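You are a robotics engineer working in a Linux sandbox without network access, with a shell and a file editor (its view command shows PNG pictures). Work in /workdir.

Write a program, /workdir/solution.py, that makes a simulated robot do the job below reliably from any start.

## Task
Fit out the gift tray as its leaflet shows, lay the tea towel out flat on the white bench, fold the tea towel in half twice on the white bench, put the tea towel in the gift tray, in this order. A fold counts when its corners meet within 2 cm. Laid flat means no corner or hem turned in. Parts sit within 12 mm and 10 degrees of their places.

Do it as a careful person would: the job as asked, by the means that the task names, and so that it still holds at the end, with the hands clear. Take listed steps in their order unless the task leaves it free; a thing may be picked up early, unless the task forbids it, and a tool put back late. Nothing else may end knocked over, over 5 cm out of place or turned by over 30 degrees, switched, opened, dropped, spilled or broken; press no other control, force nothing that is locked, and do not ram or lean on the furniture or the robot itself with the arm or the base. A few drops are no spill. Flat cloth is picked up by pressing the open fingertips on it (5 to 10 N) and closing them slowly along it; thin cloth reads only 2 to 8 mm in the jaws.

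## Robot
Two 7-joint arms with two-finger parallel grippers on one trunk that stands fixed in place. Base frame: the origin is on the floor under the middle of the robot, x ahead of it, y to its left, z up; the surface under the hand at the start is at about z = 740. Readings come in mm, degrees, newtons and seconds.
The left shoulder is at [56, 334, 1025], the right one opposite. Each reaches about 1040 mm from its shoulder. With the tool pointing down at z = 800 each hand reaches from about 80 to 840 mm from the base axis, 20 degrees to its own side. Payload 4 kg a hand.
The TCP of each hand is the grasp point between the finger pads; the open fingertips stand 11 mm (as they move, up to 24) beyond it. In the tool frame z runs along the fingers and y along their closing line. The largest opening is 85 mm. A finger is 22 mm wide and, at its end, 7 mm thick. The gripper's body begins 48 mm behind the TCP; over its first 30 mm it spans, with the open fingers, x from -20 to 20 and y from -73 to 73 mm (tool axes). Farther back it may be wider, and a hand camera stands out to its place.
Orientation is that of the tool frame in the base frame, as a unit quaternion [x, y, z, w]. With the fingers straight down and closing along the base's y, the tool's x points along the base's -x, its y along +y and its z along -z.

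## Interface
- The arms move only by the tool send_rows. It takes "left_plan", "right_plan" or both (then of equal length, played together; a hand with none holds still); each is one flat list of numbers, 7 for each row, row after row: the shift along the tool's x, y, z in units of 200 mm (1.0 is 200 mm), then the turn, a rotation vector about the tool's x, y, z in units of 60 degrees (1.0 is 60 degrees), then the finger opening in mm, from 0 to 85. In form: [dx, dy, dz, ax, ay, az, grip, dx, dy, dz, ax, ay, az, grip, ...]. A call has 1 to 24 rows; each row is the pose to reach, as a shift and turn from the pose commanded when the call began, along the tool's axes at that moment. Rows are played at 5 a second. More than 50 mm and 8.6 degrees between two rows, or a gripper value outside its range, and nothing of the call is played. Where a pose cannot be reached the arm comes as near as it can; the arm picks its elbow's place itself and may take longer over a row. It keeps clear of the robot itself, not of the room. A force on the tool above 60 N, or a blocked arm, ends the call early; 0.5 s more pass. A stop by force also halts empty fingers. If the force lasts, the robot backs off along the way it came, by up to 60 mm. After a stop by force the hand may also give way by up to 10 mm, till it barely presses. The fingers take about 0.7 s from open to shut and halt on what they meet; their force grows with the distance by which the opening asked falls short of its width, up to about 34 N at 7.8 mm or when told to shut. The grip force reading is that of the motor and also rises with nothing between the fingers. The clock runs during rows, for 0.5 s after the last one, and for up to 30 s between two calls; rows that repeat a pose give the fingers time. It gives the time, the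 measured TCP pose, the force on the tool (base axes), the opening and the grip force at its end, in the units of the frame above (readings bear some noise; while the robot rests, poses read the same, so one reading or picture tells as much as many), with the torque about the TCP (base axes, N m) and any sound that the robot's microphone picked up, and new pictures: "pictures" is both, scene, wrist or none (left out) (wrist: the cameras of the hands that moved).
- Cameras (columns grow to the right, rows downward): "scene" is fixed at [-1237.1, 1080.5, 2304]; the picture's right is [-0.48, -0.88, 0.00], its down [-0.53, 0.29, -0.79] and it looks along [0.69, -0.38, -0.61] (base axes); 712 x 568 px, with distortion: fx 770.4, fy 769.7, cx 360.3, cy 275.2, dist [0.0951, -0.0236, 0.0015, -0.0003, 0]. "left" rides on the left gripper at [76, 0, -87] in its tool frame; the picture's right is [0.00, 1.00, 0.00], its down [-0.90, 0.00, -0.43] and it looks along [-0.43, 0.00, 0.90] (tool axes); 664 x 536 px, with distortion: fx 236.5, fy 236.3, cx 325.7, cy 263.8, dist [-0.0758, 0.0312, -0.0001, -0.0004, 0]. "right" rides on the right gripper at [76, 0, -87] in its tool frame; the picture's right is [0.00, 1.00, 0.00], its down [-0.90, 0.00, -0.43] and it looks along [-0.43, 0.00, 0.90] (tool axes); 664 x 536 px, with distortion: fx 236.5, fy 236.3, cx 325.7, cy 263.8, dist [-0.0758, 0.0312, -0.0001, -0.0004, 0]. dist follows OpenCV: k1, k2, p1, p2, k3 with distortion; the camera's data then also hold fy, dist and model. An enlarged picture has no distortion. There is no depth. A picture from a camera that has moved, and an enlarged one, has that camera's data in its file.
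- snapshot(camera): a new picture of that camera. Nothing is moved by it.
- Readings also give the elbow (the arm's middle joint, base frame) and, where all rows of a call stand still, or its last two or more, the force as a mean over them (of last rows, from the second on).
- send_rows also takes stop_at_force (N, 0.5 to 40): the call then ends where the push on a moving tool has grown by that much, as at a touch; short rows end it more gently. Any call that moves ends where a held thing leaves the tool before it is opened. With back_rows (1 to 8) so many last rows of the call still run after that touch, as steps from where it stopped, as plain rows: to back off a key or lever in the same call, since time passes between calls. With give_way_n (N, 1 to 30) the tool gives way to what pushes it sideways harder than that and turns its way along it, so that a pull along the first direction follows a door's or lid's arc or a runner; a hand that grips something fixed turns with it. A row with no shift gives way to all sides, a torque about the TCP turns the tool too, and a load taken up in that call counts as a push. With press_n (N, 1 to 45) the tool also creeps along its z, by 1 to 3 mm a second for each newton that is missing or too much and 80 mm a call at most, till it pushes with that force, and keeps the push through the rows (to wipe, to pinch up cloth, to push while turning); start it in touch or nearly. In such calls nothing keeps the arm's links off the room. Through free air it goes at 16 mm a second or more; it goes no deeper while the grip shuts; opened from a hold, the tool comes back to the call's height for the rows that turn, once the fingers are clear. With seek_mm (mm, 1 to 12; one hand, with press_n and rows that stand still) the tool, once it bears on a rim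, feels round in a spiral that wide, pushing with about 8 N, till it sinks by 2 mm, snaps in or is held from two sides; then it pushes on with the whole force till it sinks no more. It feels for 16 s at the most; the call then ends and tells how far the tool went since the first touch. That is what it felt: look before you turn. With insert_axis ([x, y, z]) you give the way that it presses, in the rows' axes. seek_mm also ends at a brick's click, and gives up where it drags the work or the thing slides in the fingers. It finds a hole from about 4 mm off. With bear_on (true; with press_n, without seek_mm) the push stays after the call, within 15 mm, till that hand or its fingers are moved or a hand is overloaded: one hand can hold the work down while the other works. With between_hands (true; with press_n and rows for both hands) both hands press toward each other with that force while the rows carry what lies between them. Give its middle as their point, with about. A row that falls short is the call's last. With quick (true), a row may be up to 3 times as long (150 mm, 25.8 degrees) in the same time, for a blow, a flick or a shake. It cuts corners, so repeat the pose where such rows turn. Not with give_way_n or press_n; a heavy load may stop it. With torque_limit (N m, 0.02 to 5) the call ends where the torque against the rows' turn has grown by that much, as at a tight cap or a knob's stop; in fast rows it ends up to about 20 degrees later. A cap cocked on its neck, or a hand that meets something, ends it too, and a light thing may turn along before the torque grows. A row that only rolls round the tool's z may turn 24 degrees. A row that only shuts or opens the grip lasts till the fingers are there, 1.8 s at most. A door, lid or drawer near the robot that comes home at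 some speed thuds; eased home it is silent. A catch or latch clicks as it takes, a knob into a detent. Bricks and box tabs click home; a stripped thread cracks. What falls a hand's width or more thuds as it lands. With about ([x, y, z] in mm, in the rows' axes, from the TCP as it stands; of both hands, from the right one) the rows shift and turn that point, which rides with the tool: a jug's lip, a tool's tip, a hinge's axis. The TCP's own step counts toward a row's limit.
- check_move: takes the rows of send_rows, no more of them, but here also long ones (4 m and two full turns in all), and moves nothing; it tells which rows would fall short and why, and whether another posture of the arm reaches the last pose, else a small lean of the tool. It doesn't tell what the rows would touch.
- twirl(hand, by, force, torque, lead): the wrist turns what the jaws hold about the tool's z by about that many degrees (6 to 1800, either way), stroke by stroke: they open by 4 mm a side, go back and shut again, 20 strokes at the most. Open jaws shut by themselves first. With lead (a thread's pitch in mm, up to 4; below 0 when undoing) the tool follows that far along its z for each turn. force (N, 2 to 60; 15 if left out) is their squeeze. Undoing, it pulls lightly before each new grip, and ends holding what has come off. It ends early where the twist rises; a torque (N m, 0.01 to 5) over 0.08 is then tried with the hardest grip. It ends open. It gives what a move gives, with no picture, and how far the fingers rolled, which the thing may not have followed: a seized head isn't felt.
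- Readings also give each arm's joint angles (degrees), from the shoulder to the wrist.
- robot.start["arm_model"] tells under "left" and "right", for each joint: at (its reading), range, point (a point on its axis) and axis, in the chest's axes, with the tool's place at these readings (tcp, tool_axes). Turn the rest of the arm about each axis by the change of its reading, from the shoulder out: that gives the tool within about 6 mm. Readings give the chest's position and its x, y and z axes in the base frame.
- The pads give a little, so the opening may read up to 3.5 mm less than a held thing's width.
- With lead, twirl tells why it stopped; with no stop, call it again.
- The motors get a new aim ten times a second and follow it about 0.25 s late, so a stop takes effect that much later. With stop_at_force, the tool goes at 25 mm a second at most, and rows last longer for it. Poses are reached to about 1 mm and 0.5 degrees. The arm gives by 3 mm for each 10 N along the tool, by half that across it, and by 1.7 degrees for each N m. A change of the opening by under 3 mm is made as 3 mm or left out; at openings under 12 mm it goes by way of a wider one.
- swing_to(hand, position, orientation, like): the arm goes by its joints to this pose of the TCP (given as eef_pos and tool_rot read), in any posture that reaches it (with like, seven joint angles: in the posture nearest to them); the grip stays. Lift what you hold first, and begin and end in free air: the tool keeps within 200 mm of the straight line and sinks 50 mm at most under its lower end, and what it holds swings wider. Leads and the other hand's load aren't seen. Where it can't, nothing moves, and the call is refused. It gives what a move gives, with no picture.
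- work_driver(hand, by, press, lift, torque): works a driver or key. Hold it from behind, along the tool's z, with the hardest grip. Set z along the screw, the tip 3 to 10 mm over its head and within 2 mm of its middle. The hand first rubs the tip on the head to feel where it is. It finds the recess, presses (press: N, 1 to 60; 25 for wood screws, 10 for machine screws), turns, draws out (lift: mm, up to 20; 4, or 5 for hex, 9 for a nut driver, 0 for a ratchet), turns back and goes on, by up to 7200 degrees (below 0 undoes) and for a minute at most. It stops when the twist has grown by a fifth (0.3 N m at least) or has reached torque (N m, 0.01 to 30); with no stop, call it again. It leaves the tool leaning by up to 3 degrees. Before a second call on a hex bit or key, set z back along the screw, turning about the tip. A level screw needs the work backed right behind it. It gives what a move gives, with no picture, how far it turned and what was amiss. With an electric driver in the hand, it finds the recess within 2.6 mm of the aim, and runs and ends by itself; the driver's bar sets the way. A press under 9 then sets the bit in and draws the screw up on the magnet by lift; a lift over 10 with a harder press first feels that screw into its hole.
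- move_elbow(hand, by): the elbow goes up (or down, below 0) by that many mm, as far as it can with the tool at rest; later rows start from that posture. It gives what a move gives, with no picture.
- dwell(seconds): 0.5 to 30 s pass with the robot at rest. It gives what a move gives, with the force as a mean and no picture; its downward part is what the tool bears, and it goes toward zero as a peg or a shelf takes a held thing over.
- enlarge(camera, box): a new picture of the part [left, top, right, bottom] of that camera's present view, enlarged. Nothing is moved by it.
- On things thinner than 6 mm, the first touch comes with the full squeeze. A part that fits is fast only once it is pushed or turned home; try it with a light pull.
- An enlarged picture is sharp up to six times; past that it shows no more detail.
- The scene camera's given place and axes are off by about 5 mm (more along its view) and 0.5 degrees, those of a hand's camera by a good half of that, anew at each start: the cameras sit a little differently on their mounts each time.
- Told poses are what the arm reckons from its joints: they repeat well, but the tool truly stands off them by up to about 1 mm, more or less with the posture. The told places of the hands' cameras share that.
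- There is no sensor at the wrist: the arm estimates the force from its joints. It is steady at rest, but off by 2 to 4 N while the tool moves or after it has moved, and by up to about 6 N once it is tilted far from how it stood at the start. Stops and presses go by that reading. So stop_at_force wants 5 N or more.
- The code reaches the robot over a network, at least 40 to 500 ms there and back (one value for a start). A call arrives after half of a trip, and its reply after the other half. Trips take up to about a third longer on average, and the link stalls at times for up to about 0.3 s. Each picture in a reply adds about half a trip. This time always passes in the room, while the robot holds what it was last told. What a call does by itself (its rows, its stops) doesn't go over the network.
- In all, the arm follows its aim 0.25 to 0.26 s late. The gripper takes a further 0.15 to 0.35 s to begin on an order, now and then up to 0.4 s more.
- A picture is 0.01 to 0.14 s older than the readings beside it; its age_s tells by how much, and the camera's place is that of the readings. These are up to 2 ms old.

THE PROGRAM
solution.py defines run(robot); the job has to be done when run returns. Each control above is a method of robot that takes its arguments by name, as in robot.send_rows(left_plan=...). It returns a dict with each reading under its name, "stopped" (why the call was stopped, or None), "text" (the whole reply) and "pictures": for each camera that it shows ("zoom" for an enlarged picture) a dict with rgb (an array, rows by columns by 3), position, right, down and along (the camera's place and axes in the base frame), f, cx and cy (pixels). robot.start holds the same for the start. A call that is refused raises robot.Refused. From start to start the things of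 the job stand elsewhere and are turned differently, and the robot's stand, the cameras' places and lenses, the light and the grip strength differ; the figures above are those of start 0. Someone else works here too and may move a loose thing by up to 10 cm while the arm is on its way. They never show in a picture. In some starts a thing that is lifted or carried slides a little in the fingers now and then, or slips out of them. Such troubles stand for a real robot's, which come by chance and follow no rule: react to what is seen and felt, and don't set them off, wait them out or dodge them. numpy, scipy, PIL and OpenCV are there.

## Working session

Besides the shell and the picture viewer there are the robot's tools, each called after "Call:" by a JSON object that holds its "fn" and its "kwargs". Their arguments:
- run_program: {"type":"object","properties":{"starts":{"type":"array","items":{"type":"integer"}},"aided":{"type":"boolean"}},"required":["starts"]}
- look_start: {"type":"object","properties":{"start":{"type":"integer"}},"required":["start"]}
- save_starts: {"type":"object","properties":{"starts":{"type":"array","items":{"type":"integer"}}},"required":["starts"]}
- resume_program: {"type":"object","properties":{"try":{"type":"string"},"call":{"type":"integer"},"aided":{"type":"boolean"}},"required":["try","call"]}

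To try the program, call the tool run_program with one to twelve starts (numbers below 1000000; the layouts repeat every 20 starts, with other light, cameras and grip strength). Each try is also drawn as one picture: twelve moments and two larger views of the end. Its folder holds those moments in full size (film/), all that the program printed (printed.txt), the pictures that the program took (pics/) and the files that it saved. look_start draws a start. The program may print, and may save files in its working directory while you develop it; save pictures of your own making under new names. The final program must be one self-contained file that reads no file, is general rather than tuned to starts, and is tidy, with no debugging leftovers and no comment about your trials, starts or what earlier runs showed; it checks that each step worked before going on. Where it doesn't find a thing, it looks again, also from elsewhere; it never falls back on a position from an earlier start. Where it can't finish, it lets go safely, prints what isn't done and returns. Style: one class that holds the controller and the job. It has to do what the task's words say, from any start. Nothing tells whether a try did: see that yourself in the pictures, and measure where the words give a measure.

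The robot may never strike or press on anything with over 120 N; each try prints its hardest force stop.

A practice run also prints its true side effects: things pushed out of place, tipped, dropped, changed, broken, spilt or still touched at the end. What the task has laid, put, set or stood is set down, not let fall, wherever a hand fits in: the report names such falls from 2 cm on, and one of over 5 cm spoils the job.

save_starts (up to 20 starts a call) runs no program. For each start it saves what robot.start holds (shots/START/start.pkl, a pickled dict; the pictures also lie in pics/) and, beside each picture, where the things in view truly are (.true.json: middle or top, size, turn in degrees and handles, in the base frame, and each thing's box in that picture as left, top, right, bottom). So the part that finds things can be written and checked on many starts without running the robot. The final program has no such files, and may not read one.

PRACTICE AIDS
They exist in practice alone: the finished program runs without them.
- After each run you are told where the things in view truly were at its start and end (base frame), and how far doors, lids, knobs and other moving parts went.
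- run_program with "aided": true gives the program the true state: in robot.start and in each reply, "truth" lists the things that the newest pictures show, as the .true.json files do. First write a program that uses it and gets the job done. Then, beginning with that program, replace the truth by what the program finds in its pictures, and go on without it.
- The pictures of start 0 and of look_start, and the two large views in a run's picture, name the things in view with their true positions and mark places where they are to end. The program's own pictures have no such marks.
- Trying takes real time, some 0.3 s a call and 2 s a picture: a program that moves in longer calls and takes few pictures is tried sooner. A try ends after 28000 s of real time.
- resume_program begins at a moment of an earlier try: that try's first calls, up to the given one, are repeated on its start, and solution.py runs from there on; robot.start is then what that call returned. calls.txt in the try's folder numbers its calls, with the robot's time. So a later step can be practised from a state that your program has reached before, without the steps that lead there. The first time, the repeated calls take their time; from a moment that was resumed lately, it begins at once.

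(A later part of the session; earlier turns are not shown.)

Call:
{"fn": "run_program", "kwargs": {"starts": [41,43,45,46,47,49,50,51,54,75,76,59], "aided": true}}

```text
start 41: the program ran to its end; ended at 1441 s after 651 calls; force stops 0; side effects: gt towel is still touched; picture: runs/057_start41/film.png
truly, at the start (base frame, mm): purple card divider middle [385.0, 515.0, 767.0], turned -90.0 degrees; pink notelet box middle [224.0, 636.0, 766.0], turned 0.0 degrees; blue seal box middle [555.0, 630.0, 766.0], turned -89.0 degrees; yellow peg box middle [328.0, 617.0, 767.0], turned 101.0 degrees; tea towel middle [463.0, 239.0, 758.0], its own corners [[431.0, 316.0, 741.0], [356.0, 193.0, 741.0], [577.0, 201.0, 764.0], [492.0, 347.0, 741.0]], 26% lying open; white bench top [580.0, 180.0, 740.0], turned -90.0 degrees; gift tray top [380.0, -162.0, 744.0], turned -90.0 degrees; gift set leaflet middle [674.0, 243.0, 873.0], turned -102.0 degrees; gift tray middle [380.0, -130.0, 755.0], turned -90.0 degrees; gift parts board middle [385.0, 560.0, 748.0], turned -90.0 degrees
truly, at the end (base frame, mm): purple card divider middle [379.0, -61.0, 765.0], turned -89.0 degrees; pink notelet box middle [455.0, -27.0, 765.0], turned 91.0 degrees; blue seal box middle [362.0, -27.0, 765.0], turned -89.0 degrees; yellow peg box middle [288.0, -29.0, 765.0], turned 91.0 degrees; tea towel middle [363.0, 249.0, 742.0], its own corners [[212.0, 469.0, 745.0], [219.0, 53.0, 741.0], [516.0, 31.0, 746.0], [512.0, 462.0, 744.0]], 98% lying open; white bench top [580.0, 180.0, 740.0], turned -90.0 degrees; gift tray top [381.0, -163.0, 744.0], turned -89.0 degrees; gift parts board middle [385.0, 560.0, 748.0], turned -90.0 degrees; gift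 tray middle [380.0, -131.0, 755.0], turned -89.0 degrees

start 43: the program ran to its end; ended at 223 s after 117 calls; force stops 0; side effects: none; picture: runs/057_start43/film.png
truly, at the start (base frame, mm): purple card divider middle [390.0, 653.0, 767.0], turned -90.0 degrees; pink notelet box middle [252.0, 717.0, 767.0], turned -72.0 degrees; blue seal box middle [549.0, 777.0, 766.0], turned 9.0 degrees; yellow peg box middle [455.0, 711.0, 767.0], turned -50.0 degrees; tea towel middle [476.0, 426.0, 760.0], its own corners [[461.0, 511.0, 741.0], [356.0, 417.0, 741.0], [591.0, 390.0, 754.0], [513.0, 546.0, 756.0]], 27% lying open; white bench top [580.0, 330.0, 740.0], turned -90.0 degrees; gift tray top [380.0, -12.0, 744.0], turned -90.0 degrees; gift parts board middle [390.0, 698.0, 748.0], turned -90.0 degrees; gift tray middle [380.0, 20.0, 755.0], turned -90.0 degrees
truly, at the end (base frame, mm): purple card divider middle [379.0, 90.0, 765.0], turned -90.0 degrees; pink notelet box middle [457.0, 125.0, 765.0], turned -90.0 degrees; blue seal box middle [364.0, 124.0, 765.0], turned 90.0 degrees; yellow peg box middle [455.0, 711.0, 767.0], turned -50.0 degrees; tea towel middle [476.0, 426.0, 760.0], its own corners [[461.0, 511.0, 741.0], [356.0, 417.0, 741.0], [591.0, 390.0, 754.0], [513.0, 546.0, 756.0]], 27% lying open; white bench top [580.0, 330.0, 740.0], turned -90.0 degrees; gift tray top [380.0, -12.0, 744.0], turned -90.0 degrees; gift tray middle [380.0, 20.0, 755.0], turned -90.0 degrees

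start 45: the program ran to its end; ended at 1318 s after 561 calls; force stops 2, the hardest at 64 N; side effects: pressed on the robot itself with the arm or base; picture: runs/057_start45/film.png
truly, at the start (base frame, mm): purple card divider middle [485.0, 558.0, 767.0], turned -89.0 degrees; pink notelet box middle [344.0, 643.0, 767.0], turned -121.0 degrees; blue seal box middle [580.0, 651.0, 767.0], turned -179.0 degrees; yellow peg box middle [496.0, 635.0, 767.0], turned -89.0 degrees; tea towel middle [596.0, 299.0, 759.0], its own corners [[564.0, 374.0, 741.0], [488.0, 253.0, 741.0], [711.0, 249.0, 745.0], [645.0, 415.0, 741.0]], 26% lying open; white bench top [680.0, 230.0, 740.0], turned -90.0 degrees; gift tray top [480.0, -112.0, 744.0], turned -90.0 degrees; gift tray middle [480.0, -80.0, 755.0], turned -90.0 degrees; gift set leaflet middle [805.0, 221.0, 873.0], turned -99.0 degrees; gift parts board middle [485.0, 603.0, 748.0], turned -89.0 degrees
truly, at the end (base frame, mm): purple card divider middle [480.0, -9.0, 765.0], turned -90.0 degrees; pink notelet box middle [556.0, 25.0, 765.0], turned -90.0 degrees; blue seal box middle [461.0, 24.0, 765.0], turned -90.0 degrees; yellow peg box middle [388.0, 24.0, 765.0], turned -88.0 degrees; tea towel middle [481.0, -106.0, 748.0], its own corners [[591.0, -31.0, 745.0], [585.0, -38.0, 745.0], [579.0, -29.0, 754.0], [578.0, -29.0, 750.0]], 26% lying open; white bench top [680.0, 230.0, 740.0], turned -90.0 degrees; gift tray top [480.0, -112.0, 744.0], turned -90.0 degrees; gift tray middle [480.0, -80.0, 755.0], turned -90.0 degrees; gift set leaflet middle [805.0, 221.0, 873.0], turned -99.0 degrees

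start 46: the program ran to its end; ended at 1439 s after 614 calls; force stops 0; side effects: gt towel is still touched; picture: runs/057_start46/film.png
truly, at the start (base frame, mm): purple card divider middle [385.0, 515.0, 767.0], turned -90.0 degrees; pink notelet box middle [256.0, 636.0, 766.0], turned 66.0 degrees; blue seal box middle [500.0, 592.0, 767.0], turned -90.0 degrees; yellow peg box middle [397.0, 592.0, 767.0], turned -90.0 degrees; tea towel middle [479.0, 262.0, 760.0], its own corners [[459.0, 340.0, 741.0], [364.0, 233.0, 741.0], [579.0, 193.0, 757.0], [516.0, 361.0, 741.0]], 24% lying open; white bench top [580.0, 180.0, 740.0], turned -90.0 degrees; gift tray top [380.0, -162.0, 744.0], turned -90.0 degrees; gift tray middle [380.0, -130.0, 755.0], turned -90.0 degrees; gift set leaflet middle [681.0, 163.0, 873.0], turned -74.0 degrees; gift parts board middle [385.0, 560.0, 748.0], turned -90.0 degrees
truly, at the end (base frame, mm): purple card divider middle [384.0, -58.0, 765.0], turned -91.0 degrees; pink notelet box middle [462.0, -27.0, 765.0], turned 89.0 degrees; blue seal box middle [368.0, -25.0, 765.0], turned -90.0 degrees; yellow peg box middle [293.0, -24.0, 765.0], turned -88.0 degrees; tea towel middle [546.0, 272.0, 1285.0], its own corners [[533.0, 232.0, 1042.0], [621.0, 301.0, 1284.0], [576.0, 310.0, 1504.0], [591.0, 273.0, 1142.0]], 10% lying open; white bench top [580.0, 180.0, 740.0], turned -90.0 degrees; gift tray top [383.0, -161.0, 744.0], turned -91.0 degrees; gift set leaflet middle [681.0, 163.0, 873.0], turned -74.0 degrees; gift parts board middle [385.0, 560.0, 748.0], turned -90.0 degrees; gift tray middle [383.0, -129.0, 755.0], turned -91.0 degrees

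start 47: the program ran to its end; ended at 71 s after 29 calls; force stops 0; side effects: none; picture: runs/057_start47/film.png
truly, at the start (base frame, mm): purple card divider middle [385.0, 515.0, 767.0], turned -90.0 degrees; pink notelet box middle [257.0, 634.0, 767.0], turned 38.0 degrees; blue seal box middle [543.0, 641.0, 766.0], turned 116.0 degrees; yellow peg box middle [397.0, 592.0, 767.0], turned -90.0 degrees; tea towel middle [511.0, 217.0, 761.0], its own corners [[491.0, 306.0, 741.0], [403.0, 190.0, 741.0], [574.0, 176.0, 791.0], [546.0, 328.0, 743.0]], 22% lying open; gift tray top [380.0, -162.0, 744.0], turned -90.0 degrees; gift tray middle [380.0, -130.0, 755.0], turned -90.0 degrees; gift parts board middle [385.0, 560.0, 748.0], turned -90.0 degrees; gift set leaflet middle [665.0, 109.0, 873.0], turned -90.0 degrees
truly, at the end (base frame, mm): purple card divider middle [385.0, 515.0, 767.0], turned -90.0 degrees; pink notelet box middle [257.0, 634.0, 767.0], turned 38.0 degrees; blue seal box middle [543.0, 641.0, 766.0], turned 116.0 degrees; yellow peg box middle [397.0, 592.0, 767.0], turned -90.0 degrees; tea towel middle [511.0, 217.0, 761.0], its own corners [[491.0, 306.0, 741.0], [403.0, 190.0, 741.0], [574.0, 176.0, 791.0], [546.0, 328.0, 743.0]], 22% lying open; white bench top [580.0, 180.0, 740.0], turned -90.0 degrees; gift tray top [380.0, -162.0, 744.0], turned -90.0 degrees; gift parts board middle [385.0, 560.0, 748.0], turned -90.0 degrees; brown carton left bottom flap middle [465.0, 390.0, 498.0], turned to 0.0 degrees (shut 90.0, open 0.0); order board middle [530.0, 610.0, 493.0], turned -90.0 degrees; gift tray middle [380.0, -130.0, 755.0], turned -90.0 degrees; brown carton front bottom flap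 middle [461.0, 355.0, 492.0], turned to 0.0 degrees (shut 90.0, open 0.0); brown carton back bottom flap middle [461.0, 205.0, 501.0], turned to 0.0 degrees (shut 90.0, open 0.0)
truly, parts that move: brown carton left bottom flap turns from 90 (shut) to 0 (open) degrees: 0 at the start, 0 to 0 on the way, 0 at the end; brown carton front bottom flap turns from 90 (shut) to 0 (open) degrees: 0 at the start, 0 to 0 on the way, 0 at the end; brown carton back bottom flap turns from 90 (shut) to 0 (open) degrees: 0 at the start, 0 to 0 on the way, 0 at the end

start 49: the program ran to its end; ended at 1293 s after 580 calls; force stops 0; side effects: none; picture: runs/057_start49/film.png
truly, at the start (base frame, mm): purple card divider middle [387.0, 651.0, 767.0], turned -92.0 degrees; pink notelet box middle [266.0, 740.0, 767.0], turned 8.0 degrees; blue seal box middle [505.0, 750.0, 767.0], turned -120.0 degrees; yellow peg box middle [365.0, 706.0, 767.0], turned -166.0 degrees; tea towel middle [412.0, 385.0, 754.0], its own corners [[371.0, 465.0, 741.0], [300.0, 344.0, 741.0], [546.0, 329.0, 741.0], [460.0, 511.0, 745.0]], 31% lying open; white bench top [580.0, 330.0, 740.0], turned -90.0 degrees; gift tray top [380.0, -12.0, 744.0], turned -90.0 degrees; gift tray middle [380.0, 20.0, 755.0], turned -90.0 degrees; gift parts board middle [388.0, 696.0, 748.0], turned -92.0 degrees; gift set leaflet middle [658.0, 377.0, 873.0], turned -98.0 degrees
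truly, at the end (base frame, mm): purple card divider middle [380.0, 91.0, 765.0], turned -90.0 degrees; pink notelet box middle [457.0, 125.0, 765.0], turned 90.0 degrees; blue seal box middle [364.0, 125.0, 765.0], turned -92.0 degrees; yellow peg box middle [290.0, 125.0, 765.0], turned -91.0 degrees; tea towel middle [341.0, 398.0, 760.0], its own corners [[400.0, 361.0, 754.0], [372.0, 353.0, 777.0], [411.0, 341.0, 741.0], [425.0, 405.0, 744.0]], 17% lying open; white bench top [580.0, 330.0, 740.0], turned -90.0 degrees; gift tray top [381.0, -12.0, 744.0], turned -90.0 degrees; gift set leaflet middle [658.0, 377.0, 873.0], turned -98.0 degrees; gift parts board middle [388.0, 697.0, 748.0], turned -92.0 degrees; gift tray middle [381.0, 20.0, 755.0], turned -90.0 degrees

start 50: the program ran to its end; ended at 69 s after 29 calls; force stops 0; side effects: none; picture: runs/057_start50/film.png
truly, at the start (base frame, mm): purple card divider middle [410.0, 594.0, 767.0], turned -82.0 degrees; pink notelet box middle [257.0, 692.0, 767.0], turned -99.0 degrees; blue seal box middle [546.0, 733.0, 767.0], turned 144.0 degrees; yellow peg box middle [440.0, 702.0, 767.0], turned 73.0 degrees; tea towel middle [505.0, 337.0, 764.0], its own corners [[480.0, 414.0, 741.0], [396.0, 299.0, 741.0], [609.0, 277.0, 808.0], [537.0, 457.0, 754.0]], 23% lying open; white bench top [580.0, 280.0, 740.0], turned -90.0 degrees; gift tray top [380.0, -62.0, 744.0], turned -90.0 degrees; gift tray middle [380.0, -30.0, 755.0], turned -90.0 degrees; gift parts board middle [403.0, 638.0, 748.0], turned -82.0 degrees
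truly, at the end (base frame, mm): purple card divider middle [410.0, 594.0, 767.0], turned -82.0 degrees; pink notelet box middle [257.0, 692.0, 767.0], turned -99.0 degrees; blue seal box middle [546.0, 733.0, 767.0], turned 144.0 degrees; yellow peg box middle [440.0, 702.0, 767.0], turned 73.0 degrees; tea towel middle [505.0, 337.0, 764.0], its own corners [[480.0, 414.0, 741.0], [396.0, 299.0, 741.0], [609.0, 277.0, 808.0], [537.0, 457.0, 754.0]], 23% lying open; white bench top [580.0, 280.0, 740.0], turned -90.0 degrees; gift tray top [380.0, -62.0, 744.0], turned -90.0 degrees; gift parts board middle [403.0, 638.0, 748.0], turned -82.0 degrees; brown carton front bottom flap middle [461.0, 455.0, 492.0], turned to 0.0 degrees (shut 90.0, open 0.0); order board middle [530.0, 710.0, 493.0], turned -90.0 degrees; gift set leaflet middle [669.0, 288.0, 873.0], turned -78.0 degrees; gift tray middle [380.0, -30.0, 755.0], turned -90.0 degrees
truly, parts that move: brown carton front bottom flap turns from 90 (shut) to 0 (open) degrees: 0 at the start, 0 to 0 on the way, 0 at the end

start 51: the program ran to its end; ended at 1309 s after 625 calls; force stops 0; side effects: gt towel is still touched; picture: runs/057_start51/film.png
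truly, at the start (base frame, mm): purple card divider middle [498.0, 581.0, 767.0], turned -87.0 degrees; pink notelet box middle [387.0, 672.0, 767.0], turned -22.0 degrees; blue seal box middle [637.0, 655.0, 767.0], turned -112.0 degrees; yellow peg box middle [510.0, 682.0, 767.0], turned 85.0 degrees; tea towel middle [563.0, 304.0, 755.0], its own corners [[542.0, 392.0, 741.0], [435.0, 291.0, 741.0], [684.0, 249.0, 741.0], [631.0, 422.0, 743.0]], 30% lying open; white bench top [680.0, 230.0, 740.0], turned -90.0 degrees; gift tray top [480.0, -112.0, 744.0], turned -90.0 degrees; gift tray middle [480.0, -80.0, 755.0], turned -90.0 degrees; gift parts board middle [496.0, 626.0, 748.0], turned -87.0 degrees; gift set leaflet middle [805.0, 111.0, 873.0], turned -87.0 degrees
truly, at the end (base frame, mm): purple card divider middle [480.0, -10.0, 765.0], turned -90.0 degrees; pink notelet box middle [557.0, 24.0, 765.0], turned -90.0 degrees; blue seal box middle [464.0, 24.0, 765.0], turned -90.0 degrees; yellow peg box middle [389.0, 24.0, 765.0], turned 92.0 degrees; tea towel middle [485.0, 201.0, 1374.0], its own corners [[505.0, 184.0, 1386.0], [495.0, 154.0, 1365.0], [497.0, 181.0, 1203.0], [527.0, 187.0, 1204.0]], 10% lying open; white bench top [680.0, 230.0, 740.0], turned -90.0 degrees; gift tray top [480.0, -112.0, 744.0], turned -90.0 degrees; gift parts board middle [496.0, 626.0, 748.0], turned -87.0 degrees

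start 54: the program ran to its end; ended at 1425 s after 589 calls; force stops 1, the hardest at 60 N; side effects: gt towel is still touched; picture: runs/057_start54/film.png
truly, at the start (base frame, mm): purple card divider middle [396.0, 527.0, 767.0], turned -89.0 degrees; pink notelet box middle [271.0, 624.0, 767.0], turned -123.0 degrees; blue seal box middle [509.0, 606.0, 767.0], turned -89.0 degrees; yellow peg box middle [419.0, 605.0, 767.0], turned -112.0 degrees; tea towel middle [472.0, 266.0, 755.0], its own corners [[438.0, 342.0, 741.0], [365.0, 222.0, 741.0], [595.0, 228.0, 752.0], [509.0, 380.0, 741.0]], 30% lying open; white bench top [580.0, 180.0, 740.0], turned -90.0 degrees; gift tray top [380.0, -162.0, 744.0], turned -90.0 degrees; gift tray middle [380.0, -130.0, 755.0], turned -90.0 degrees; gift set leaflet middle [685.0, 143.0, 873.0], turned -95.0 degrees; gift parts board middle [395.0, 572.0, 748.0], turned -89.0 degrees
truly, at the end (base frame, mm): purple card divider middle [381.0, -60.0, 765.0], turned -90.0 degrees; pink notelet box middle [458.0, -26.0, 765.0], turned -90.0 degrees; blue seal box middle [364.0, -26.0, 765.0], turned -90.0 degrees; yellow peg box middle [290.0, -26.0, 765.0], turned -88.0 degrees; tea towel middle [521.0, 216.0, 1256.0], its own corners [[491.0, 222.0, 1123.0], [516.0, 161.0, 1461.0], [519.0, 154.0, 1213.0], [558.0, 242.0, 1013.0]], 14% lying open; white bench top [580.0, 180.0, 740.0], turned -90.0 degrees; gift tray top [381.0, -163.0, 744.0], turned -90.0 degrees; gift set leaflet middle [685.0, 143.0, 873.0], turned -95.0 degrees; dispenser leaflet middle [884.0, 180.0, 1533.0], turned -90.0 degrees

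start 75: the program ran to its end; ended at 597 s after 339 calls; force stops 0; side effects: gt towel on the floor; gt pegs broken; picture: runs/057_start75/film.png
truly, at the start (base frame, mm): purple card divider middle [506.0, 669.0, 767.0], turned -90.0 degrees; pink notelet box middle [375.0, 786.0, 767.0], turned 163.0 degrees; blue seal box middle [608.0, 724.0, 767.0], turned -176.0 degrees; yellow peg box middle [518.0, 746.0, 767.0], turned -90.0 degrees; tea towel middle [489.0, 369.0, 759.0], its own corners [[449.0, 442.0, 741.0], [381.0, 313.0, 741.0], [602.0, 341.0, 787.0], [515.0, 497.0, 741.0]], 26% lying open; gift tray top [480.0, -12.0, 744.0], turned -90.0 degrees; gift tray middle [480.0, 20.0, 755.0], turned -90.0 degrees; gift set leaflet middle [689.0, 400.0, 873.0], turned -101.0 degrees; gift parts board middle [506.0, 714.0, 748.0], turned -90.0 degrees
truly, at the end (base frame, mm): purple card divider middle [482.0, 90.0, 765.0], turned -90.0 degrees; pink notelet box middle [557.0, 124.0, 765.0], turned 91.0 degrees; blue seal box middle [464.0, 124.0, 765.0], turned -90.0 degrees; yellow peg box middle [392.0, 124.0, 765.0], turned -88.0 degrees; tea towel middle [271.0, 403.0, 11.0], its own corners [[132.0, 539.0, 1.0], [204.0, 217.0, 10.0], [385.0, 207.0, 17.0], [353.0, 576.0, 1.0]], 41% lying open; gift tray top [482.0, -12.0, 744.0], turned -90.0 degrees; gift set leaflet middle [695.0, 399.0, 873.0], turned -100.0 degrees

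start 76: the program ran to its end; ended at 638 s after 321 calls; force stops 0; side effects: none; picture: runs/057_start76/film.png
truly, at the start (base frame, mm): purple card divider middle [435.0, 615.0, 767.0], turned -90.0 degrees; pink notelet box middle [276.0, 703.0, 767.0], turned 21.0 degrees; blue seal box middle [567.0, 671.0, 767.0], turned -117.0 degrees; yellow peg box middle [453.0, 716.0, 767.0], turned 135.0 degrees; tea towel middle [518.0, 319.0, 766.0], its own corners [[494.0, 394.0, 741.0], [421.0, 271.0, 741.0], [613.0, 277.0, 836.0], [558.0, 426.0, 741.0]], 23% lying open; gift tray top [430.0, -62.0, 744.0], turned -90.0 degrees; gift tray middle [430.0, -30.0, 755.0], turned -90.0 degrees; gift set leaflet middle [660.0, 361.0, 873.0], turned -91.0 degrees; gift parts board middle [435.0, 660.0, 748.0], turned -90.0 degrees
truly, at the end (base frame, mm): purple card divider middle [429.0, 38.0, 765.0], turned -90.0 degrees; pink notelet box middle [506.0, 72.0, 765.0], turned 90.0 degrees; blue seal box middle [413.0, 72.0, 765.0], turned -89.0 degrees; yellow peg box middle [339.0, 72.0, 765.0], turned 90.0 degrees; tea towel middle [403.0, 351.0, 741.0], its own corners [[243.0, 138.0, 741.0], [250.0, 568.0, 741.0], [563.0, 562.0, 744.0], [559.0, 136.0, 741.0]], 100% lying open; gift tray top [431.0, -64.0, 744.0], turned -90.0 degrees; gift set leaflet middle [660.0, 361.0, 873.0], turned -91.0 degrees; gift tray middle [430.0, -32.0, 755.0], turned -90.0 degrees

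start 59: the program ran to its end; ended at 1547 s after 637 calls; force stops 0; side effects: gt towel is still touched; picture: runs/057_start59/film.png
truly, at the start (base frame, mm): purple card divider middle [397.0, 615.0, 767.0], turned -94.0 degrees; pink notelet box middle [293.0, 722.0, 767.0], turned -170.0 degrees; blue seal box middle [536.0, 697.0, 767.0], turned 68.0 degrees; yellow peg box middle [415.0, 690.0, 767.0], turned -94.0 degrees; tea towel middle [412.0, 359.0, 759.0], its own corners [[363.0, 431.0, 741.0], [306.0, 296.0, 741.0], [541.0, 321.0, 741.0], [429.0, 489.0, 744.0]], 27% lying open; white bench top [580.0, 280.0, 740.0], turned -90.0 degrees; gift tray top [380.0, -62.0, 744.0], turned -90.0 degrees; gift parts board middle [400.0, 659.0, 748.0], turned -94.0 degrees; gift tray middle [380.0, -30.0, 755.0], turned -90.0 degrees
truly, at the end (base frame, mm): purple card divider middle [381.0, 48.0, 765.0], turned -90.0 degrees; pink notelet box middle [457.0, 83.0, 765.0], turned -90.0 degrees; blue seal box middle [363.0, 82.0, 765.0], turned 90.0 degrees; yellow peg box middle [289.0, 82.0, 765.0], turned -90.0 degrees; tea towel middle [471.0, 268.0, 1195.0], its own corners [[501.0, 399.0, 1081.0], [482.0, 115.0, 1293.0], [531.0, 154.0, 1098.0], [465.0, 439.0, 1277.0]], 23% lying open; white bench top [580.0, 280.0, 740.0], turned -90.0 degrees; gift tray top [381.0, -54.0, 744.0], turned -90.0 degrees
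```

```bash
cd /workdir; ls runs | tail -15; wc -l dev/p/*.py dev/fbase.py dev/g6.py dev/dbg.py
```

```text
056_start75
056_start76
056_start78
057_start41
057_start43
057_start45
057_start46
057_start47
057_start49
057_start50
057_start51
057_start54
057_start59
057_start75
057_start76
  516 dev/p/0head.py
  129 dev/p/1move.py
  245 dev/p/2tray.py
  588 dev/p/3towel.py
   48 dev/fbase.py
   79 dev/g6.py
   78 dev/dbg.py
 1683 total
```

```bash
cd /workdir; for k in 47 50 43; do echo "=== $k"; tail -25 runs/057_start$k/log.txt | cut -c1-220; done
```

```text
=== 47
    r = f(self, *a, **k)
  File "solution.py", line 719, in take
    if self.go(hand, (grasp, axes), step=15, rest=1, stop_at_force=12):
       ~~~~~~~^^^^^^^^^^^^^^^^^^^^^^^^^^^^^^^^^^^^^^^^^^^^^^^^^^^^^^^^
  File "solution.py", line 600, in go
    return self.move({hand: waypoints}, **options)
           ~~~~~~~~~^^^^^^^^^^^^^^^^^^^^^^^^^^^^^^
  File "solution.py", line 597, in move
    return self.play({hand: path + path[-1:] * rest for hand, path in paths.items()}, **options)
           ~~~~~~~~~^^^^^^^^^^^^^^^^^^^^^^^^^^^^^^^^^^^^^^^^^^^^^^^^^^^^^^^^^^^^^^^^^^^^^^^^^^^^
  File "solution.py", line 1575, in play
    r = super().play(paths, **o)
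  File "solution.py", line 1536, in play
    ok = super().play(paths, **o)
  File "solution.py", line 567, in play
    stopped = self.read(self.robot.send_rows(pictures='none', **plans, **options))['stopped']
                        ~~~~~~~~~~~~~~~~~~~~^^^^^^^^^^^^^^^^^^^^^^^^^^^^^^^^^^^^^
  File "solution.py", line 1505, in call
    self.take(r); self.calls += 1
    ~~~~~~~~~^^^
  File "solution.py", line 1496, in take
    if o and t['name'] != 'tea towel' and (np.linalg.norm(np.subtract(o['centre'], t['centre'])) > 2.5 or abs(o['tilt'] - t['tilt']) > 2):
                                                                                                              ~^^^^^^^^
KeyError: 'tilt'

=== 50
    r = f(self, *a, **k)
  File "solution.py", line 719, in take
    if self.go(hand, (grasp, axes), step=15, rest=1, stop_at_force=12):
       ~~~~~~~^^^^^^^^^^^^^^^^^^^^^^^^^^^^^^^^^^^^^^^^^^^^^^^^^^^^^^^^
  File "solution.py", line 600, in go
    return self.move({hand: waypoints}, **options)
           ~~~~~~~~~^^^^^^^^^^^^^^^^^^^^^^^^^^^^^^
  File "solution.py", line 597, in move
    return self.play({hand: path + path[-1:] * rest for hand, path in paths.items()}, **options)
           ~~~~~~~~~^^^^^^^^^^^^^^^^^^^^^^^^^^^^^^^^^^^^^^^^^^^^^^^^^^^^^^^^^^^^^^^^^^^^^^^^^^^^
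  File "solution.py", line 1575, in play
    r = super().play(paths, **o)
  File "solution.py", line 1536, in play
    ok = super().play(paths, **o)
  File "solution.py", line 567, in play
    stopped = self.read(self.robot.send_rows(pictures='none', **plans, **options))['stopped']
                        ~~~~~~~~~~~~~~~~~~~~^^^^^^^^^^^^^^^^^^^^^^^^^^^^^^^^^^^^^
  File "solution.py", line 1505, in call
    self.take(r); self.calls += 1
    ~~~~~~~~~^^^
  File "solution.py", line 1496, in take
    if o and t['name'] != 'tea towel' and (np.linalg.norm(np.subtract(o['centre'], t['centre'])) > 2.5 or abs(o['tilt'] - t['tilt']) > 2):
                                                                                                              ~^^^^^^^^
KeyError: 'tilt'

=== 43
      [blue [341 121 840] y90 t4]
      [blue [341 122 819] y90 t4]
      [blue [341 122 779] y90 t4]
      [blue [363 124 779] y90 t4]
      [blue [364 124 765] y90 t0]
#91 t169 is_down (-17.5 104.5) -> True
Traceback (most recent call last):
  File "solution.py", line 1680, in run
    try: j.work()
         ~~~~~~^^
  File "solution.py", line 1466, in work
    self.fit_out()
    ~~~~~~~~~~~~^^
  File "solution.py", line 1442, in fit_out
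    self.fit_in_box(colour)
    ~~~~~~~~~~~~~~~^^^^^^^^
  File "solution.py", line 867, in fit_in_box
    middle, face, printed = self.find_box(colour)
                            ~~~~~~~~~~~~~^^^^^^^^
  File "solution.py", line 1551, in traced
    r = f(self, *a, **k)
  File "solution.py", line 828, in find_box
    raise Stuck(f"the {colour} box wasn't found")
<run_path>.Stuck: the yellow box wasn't found
```

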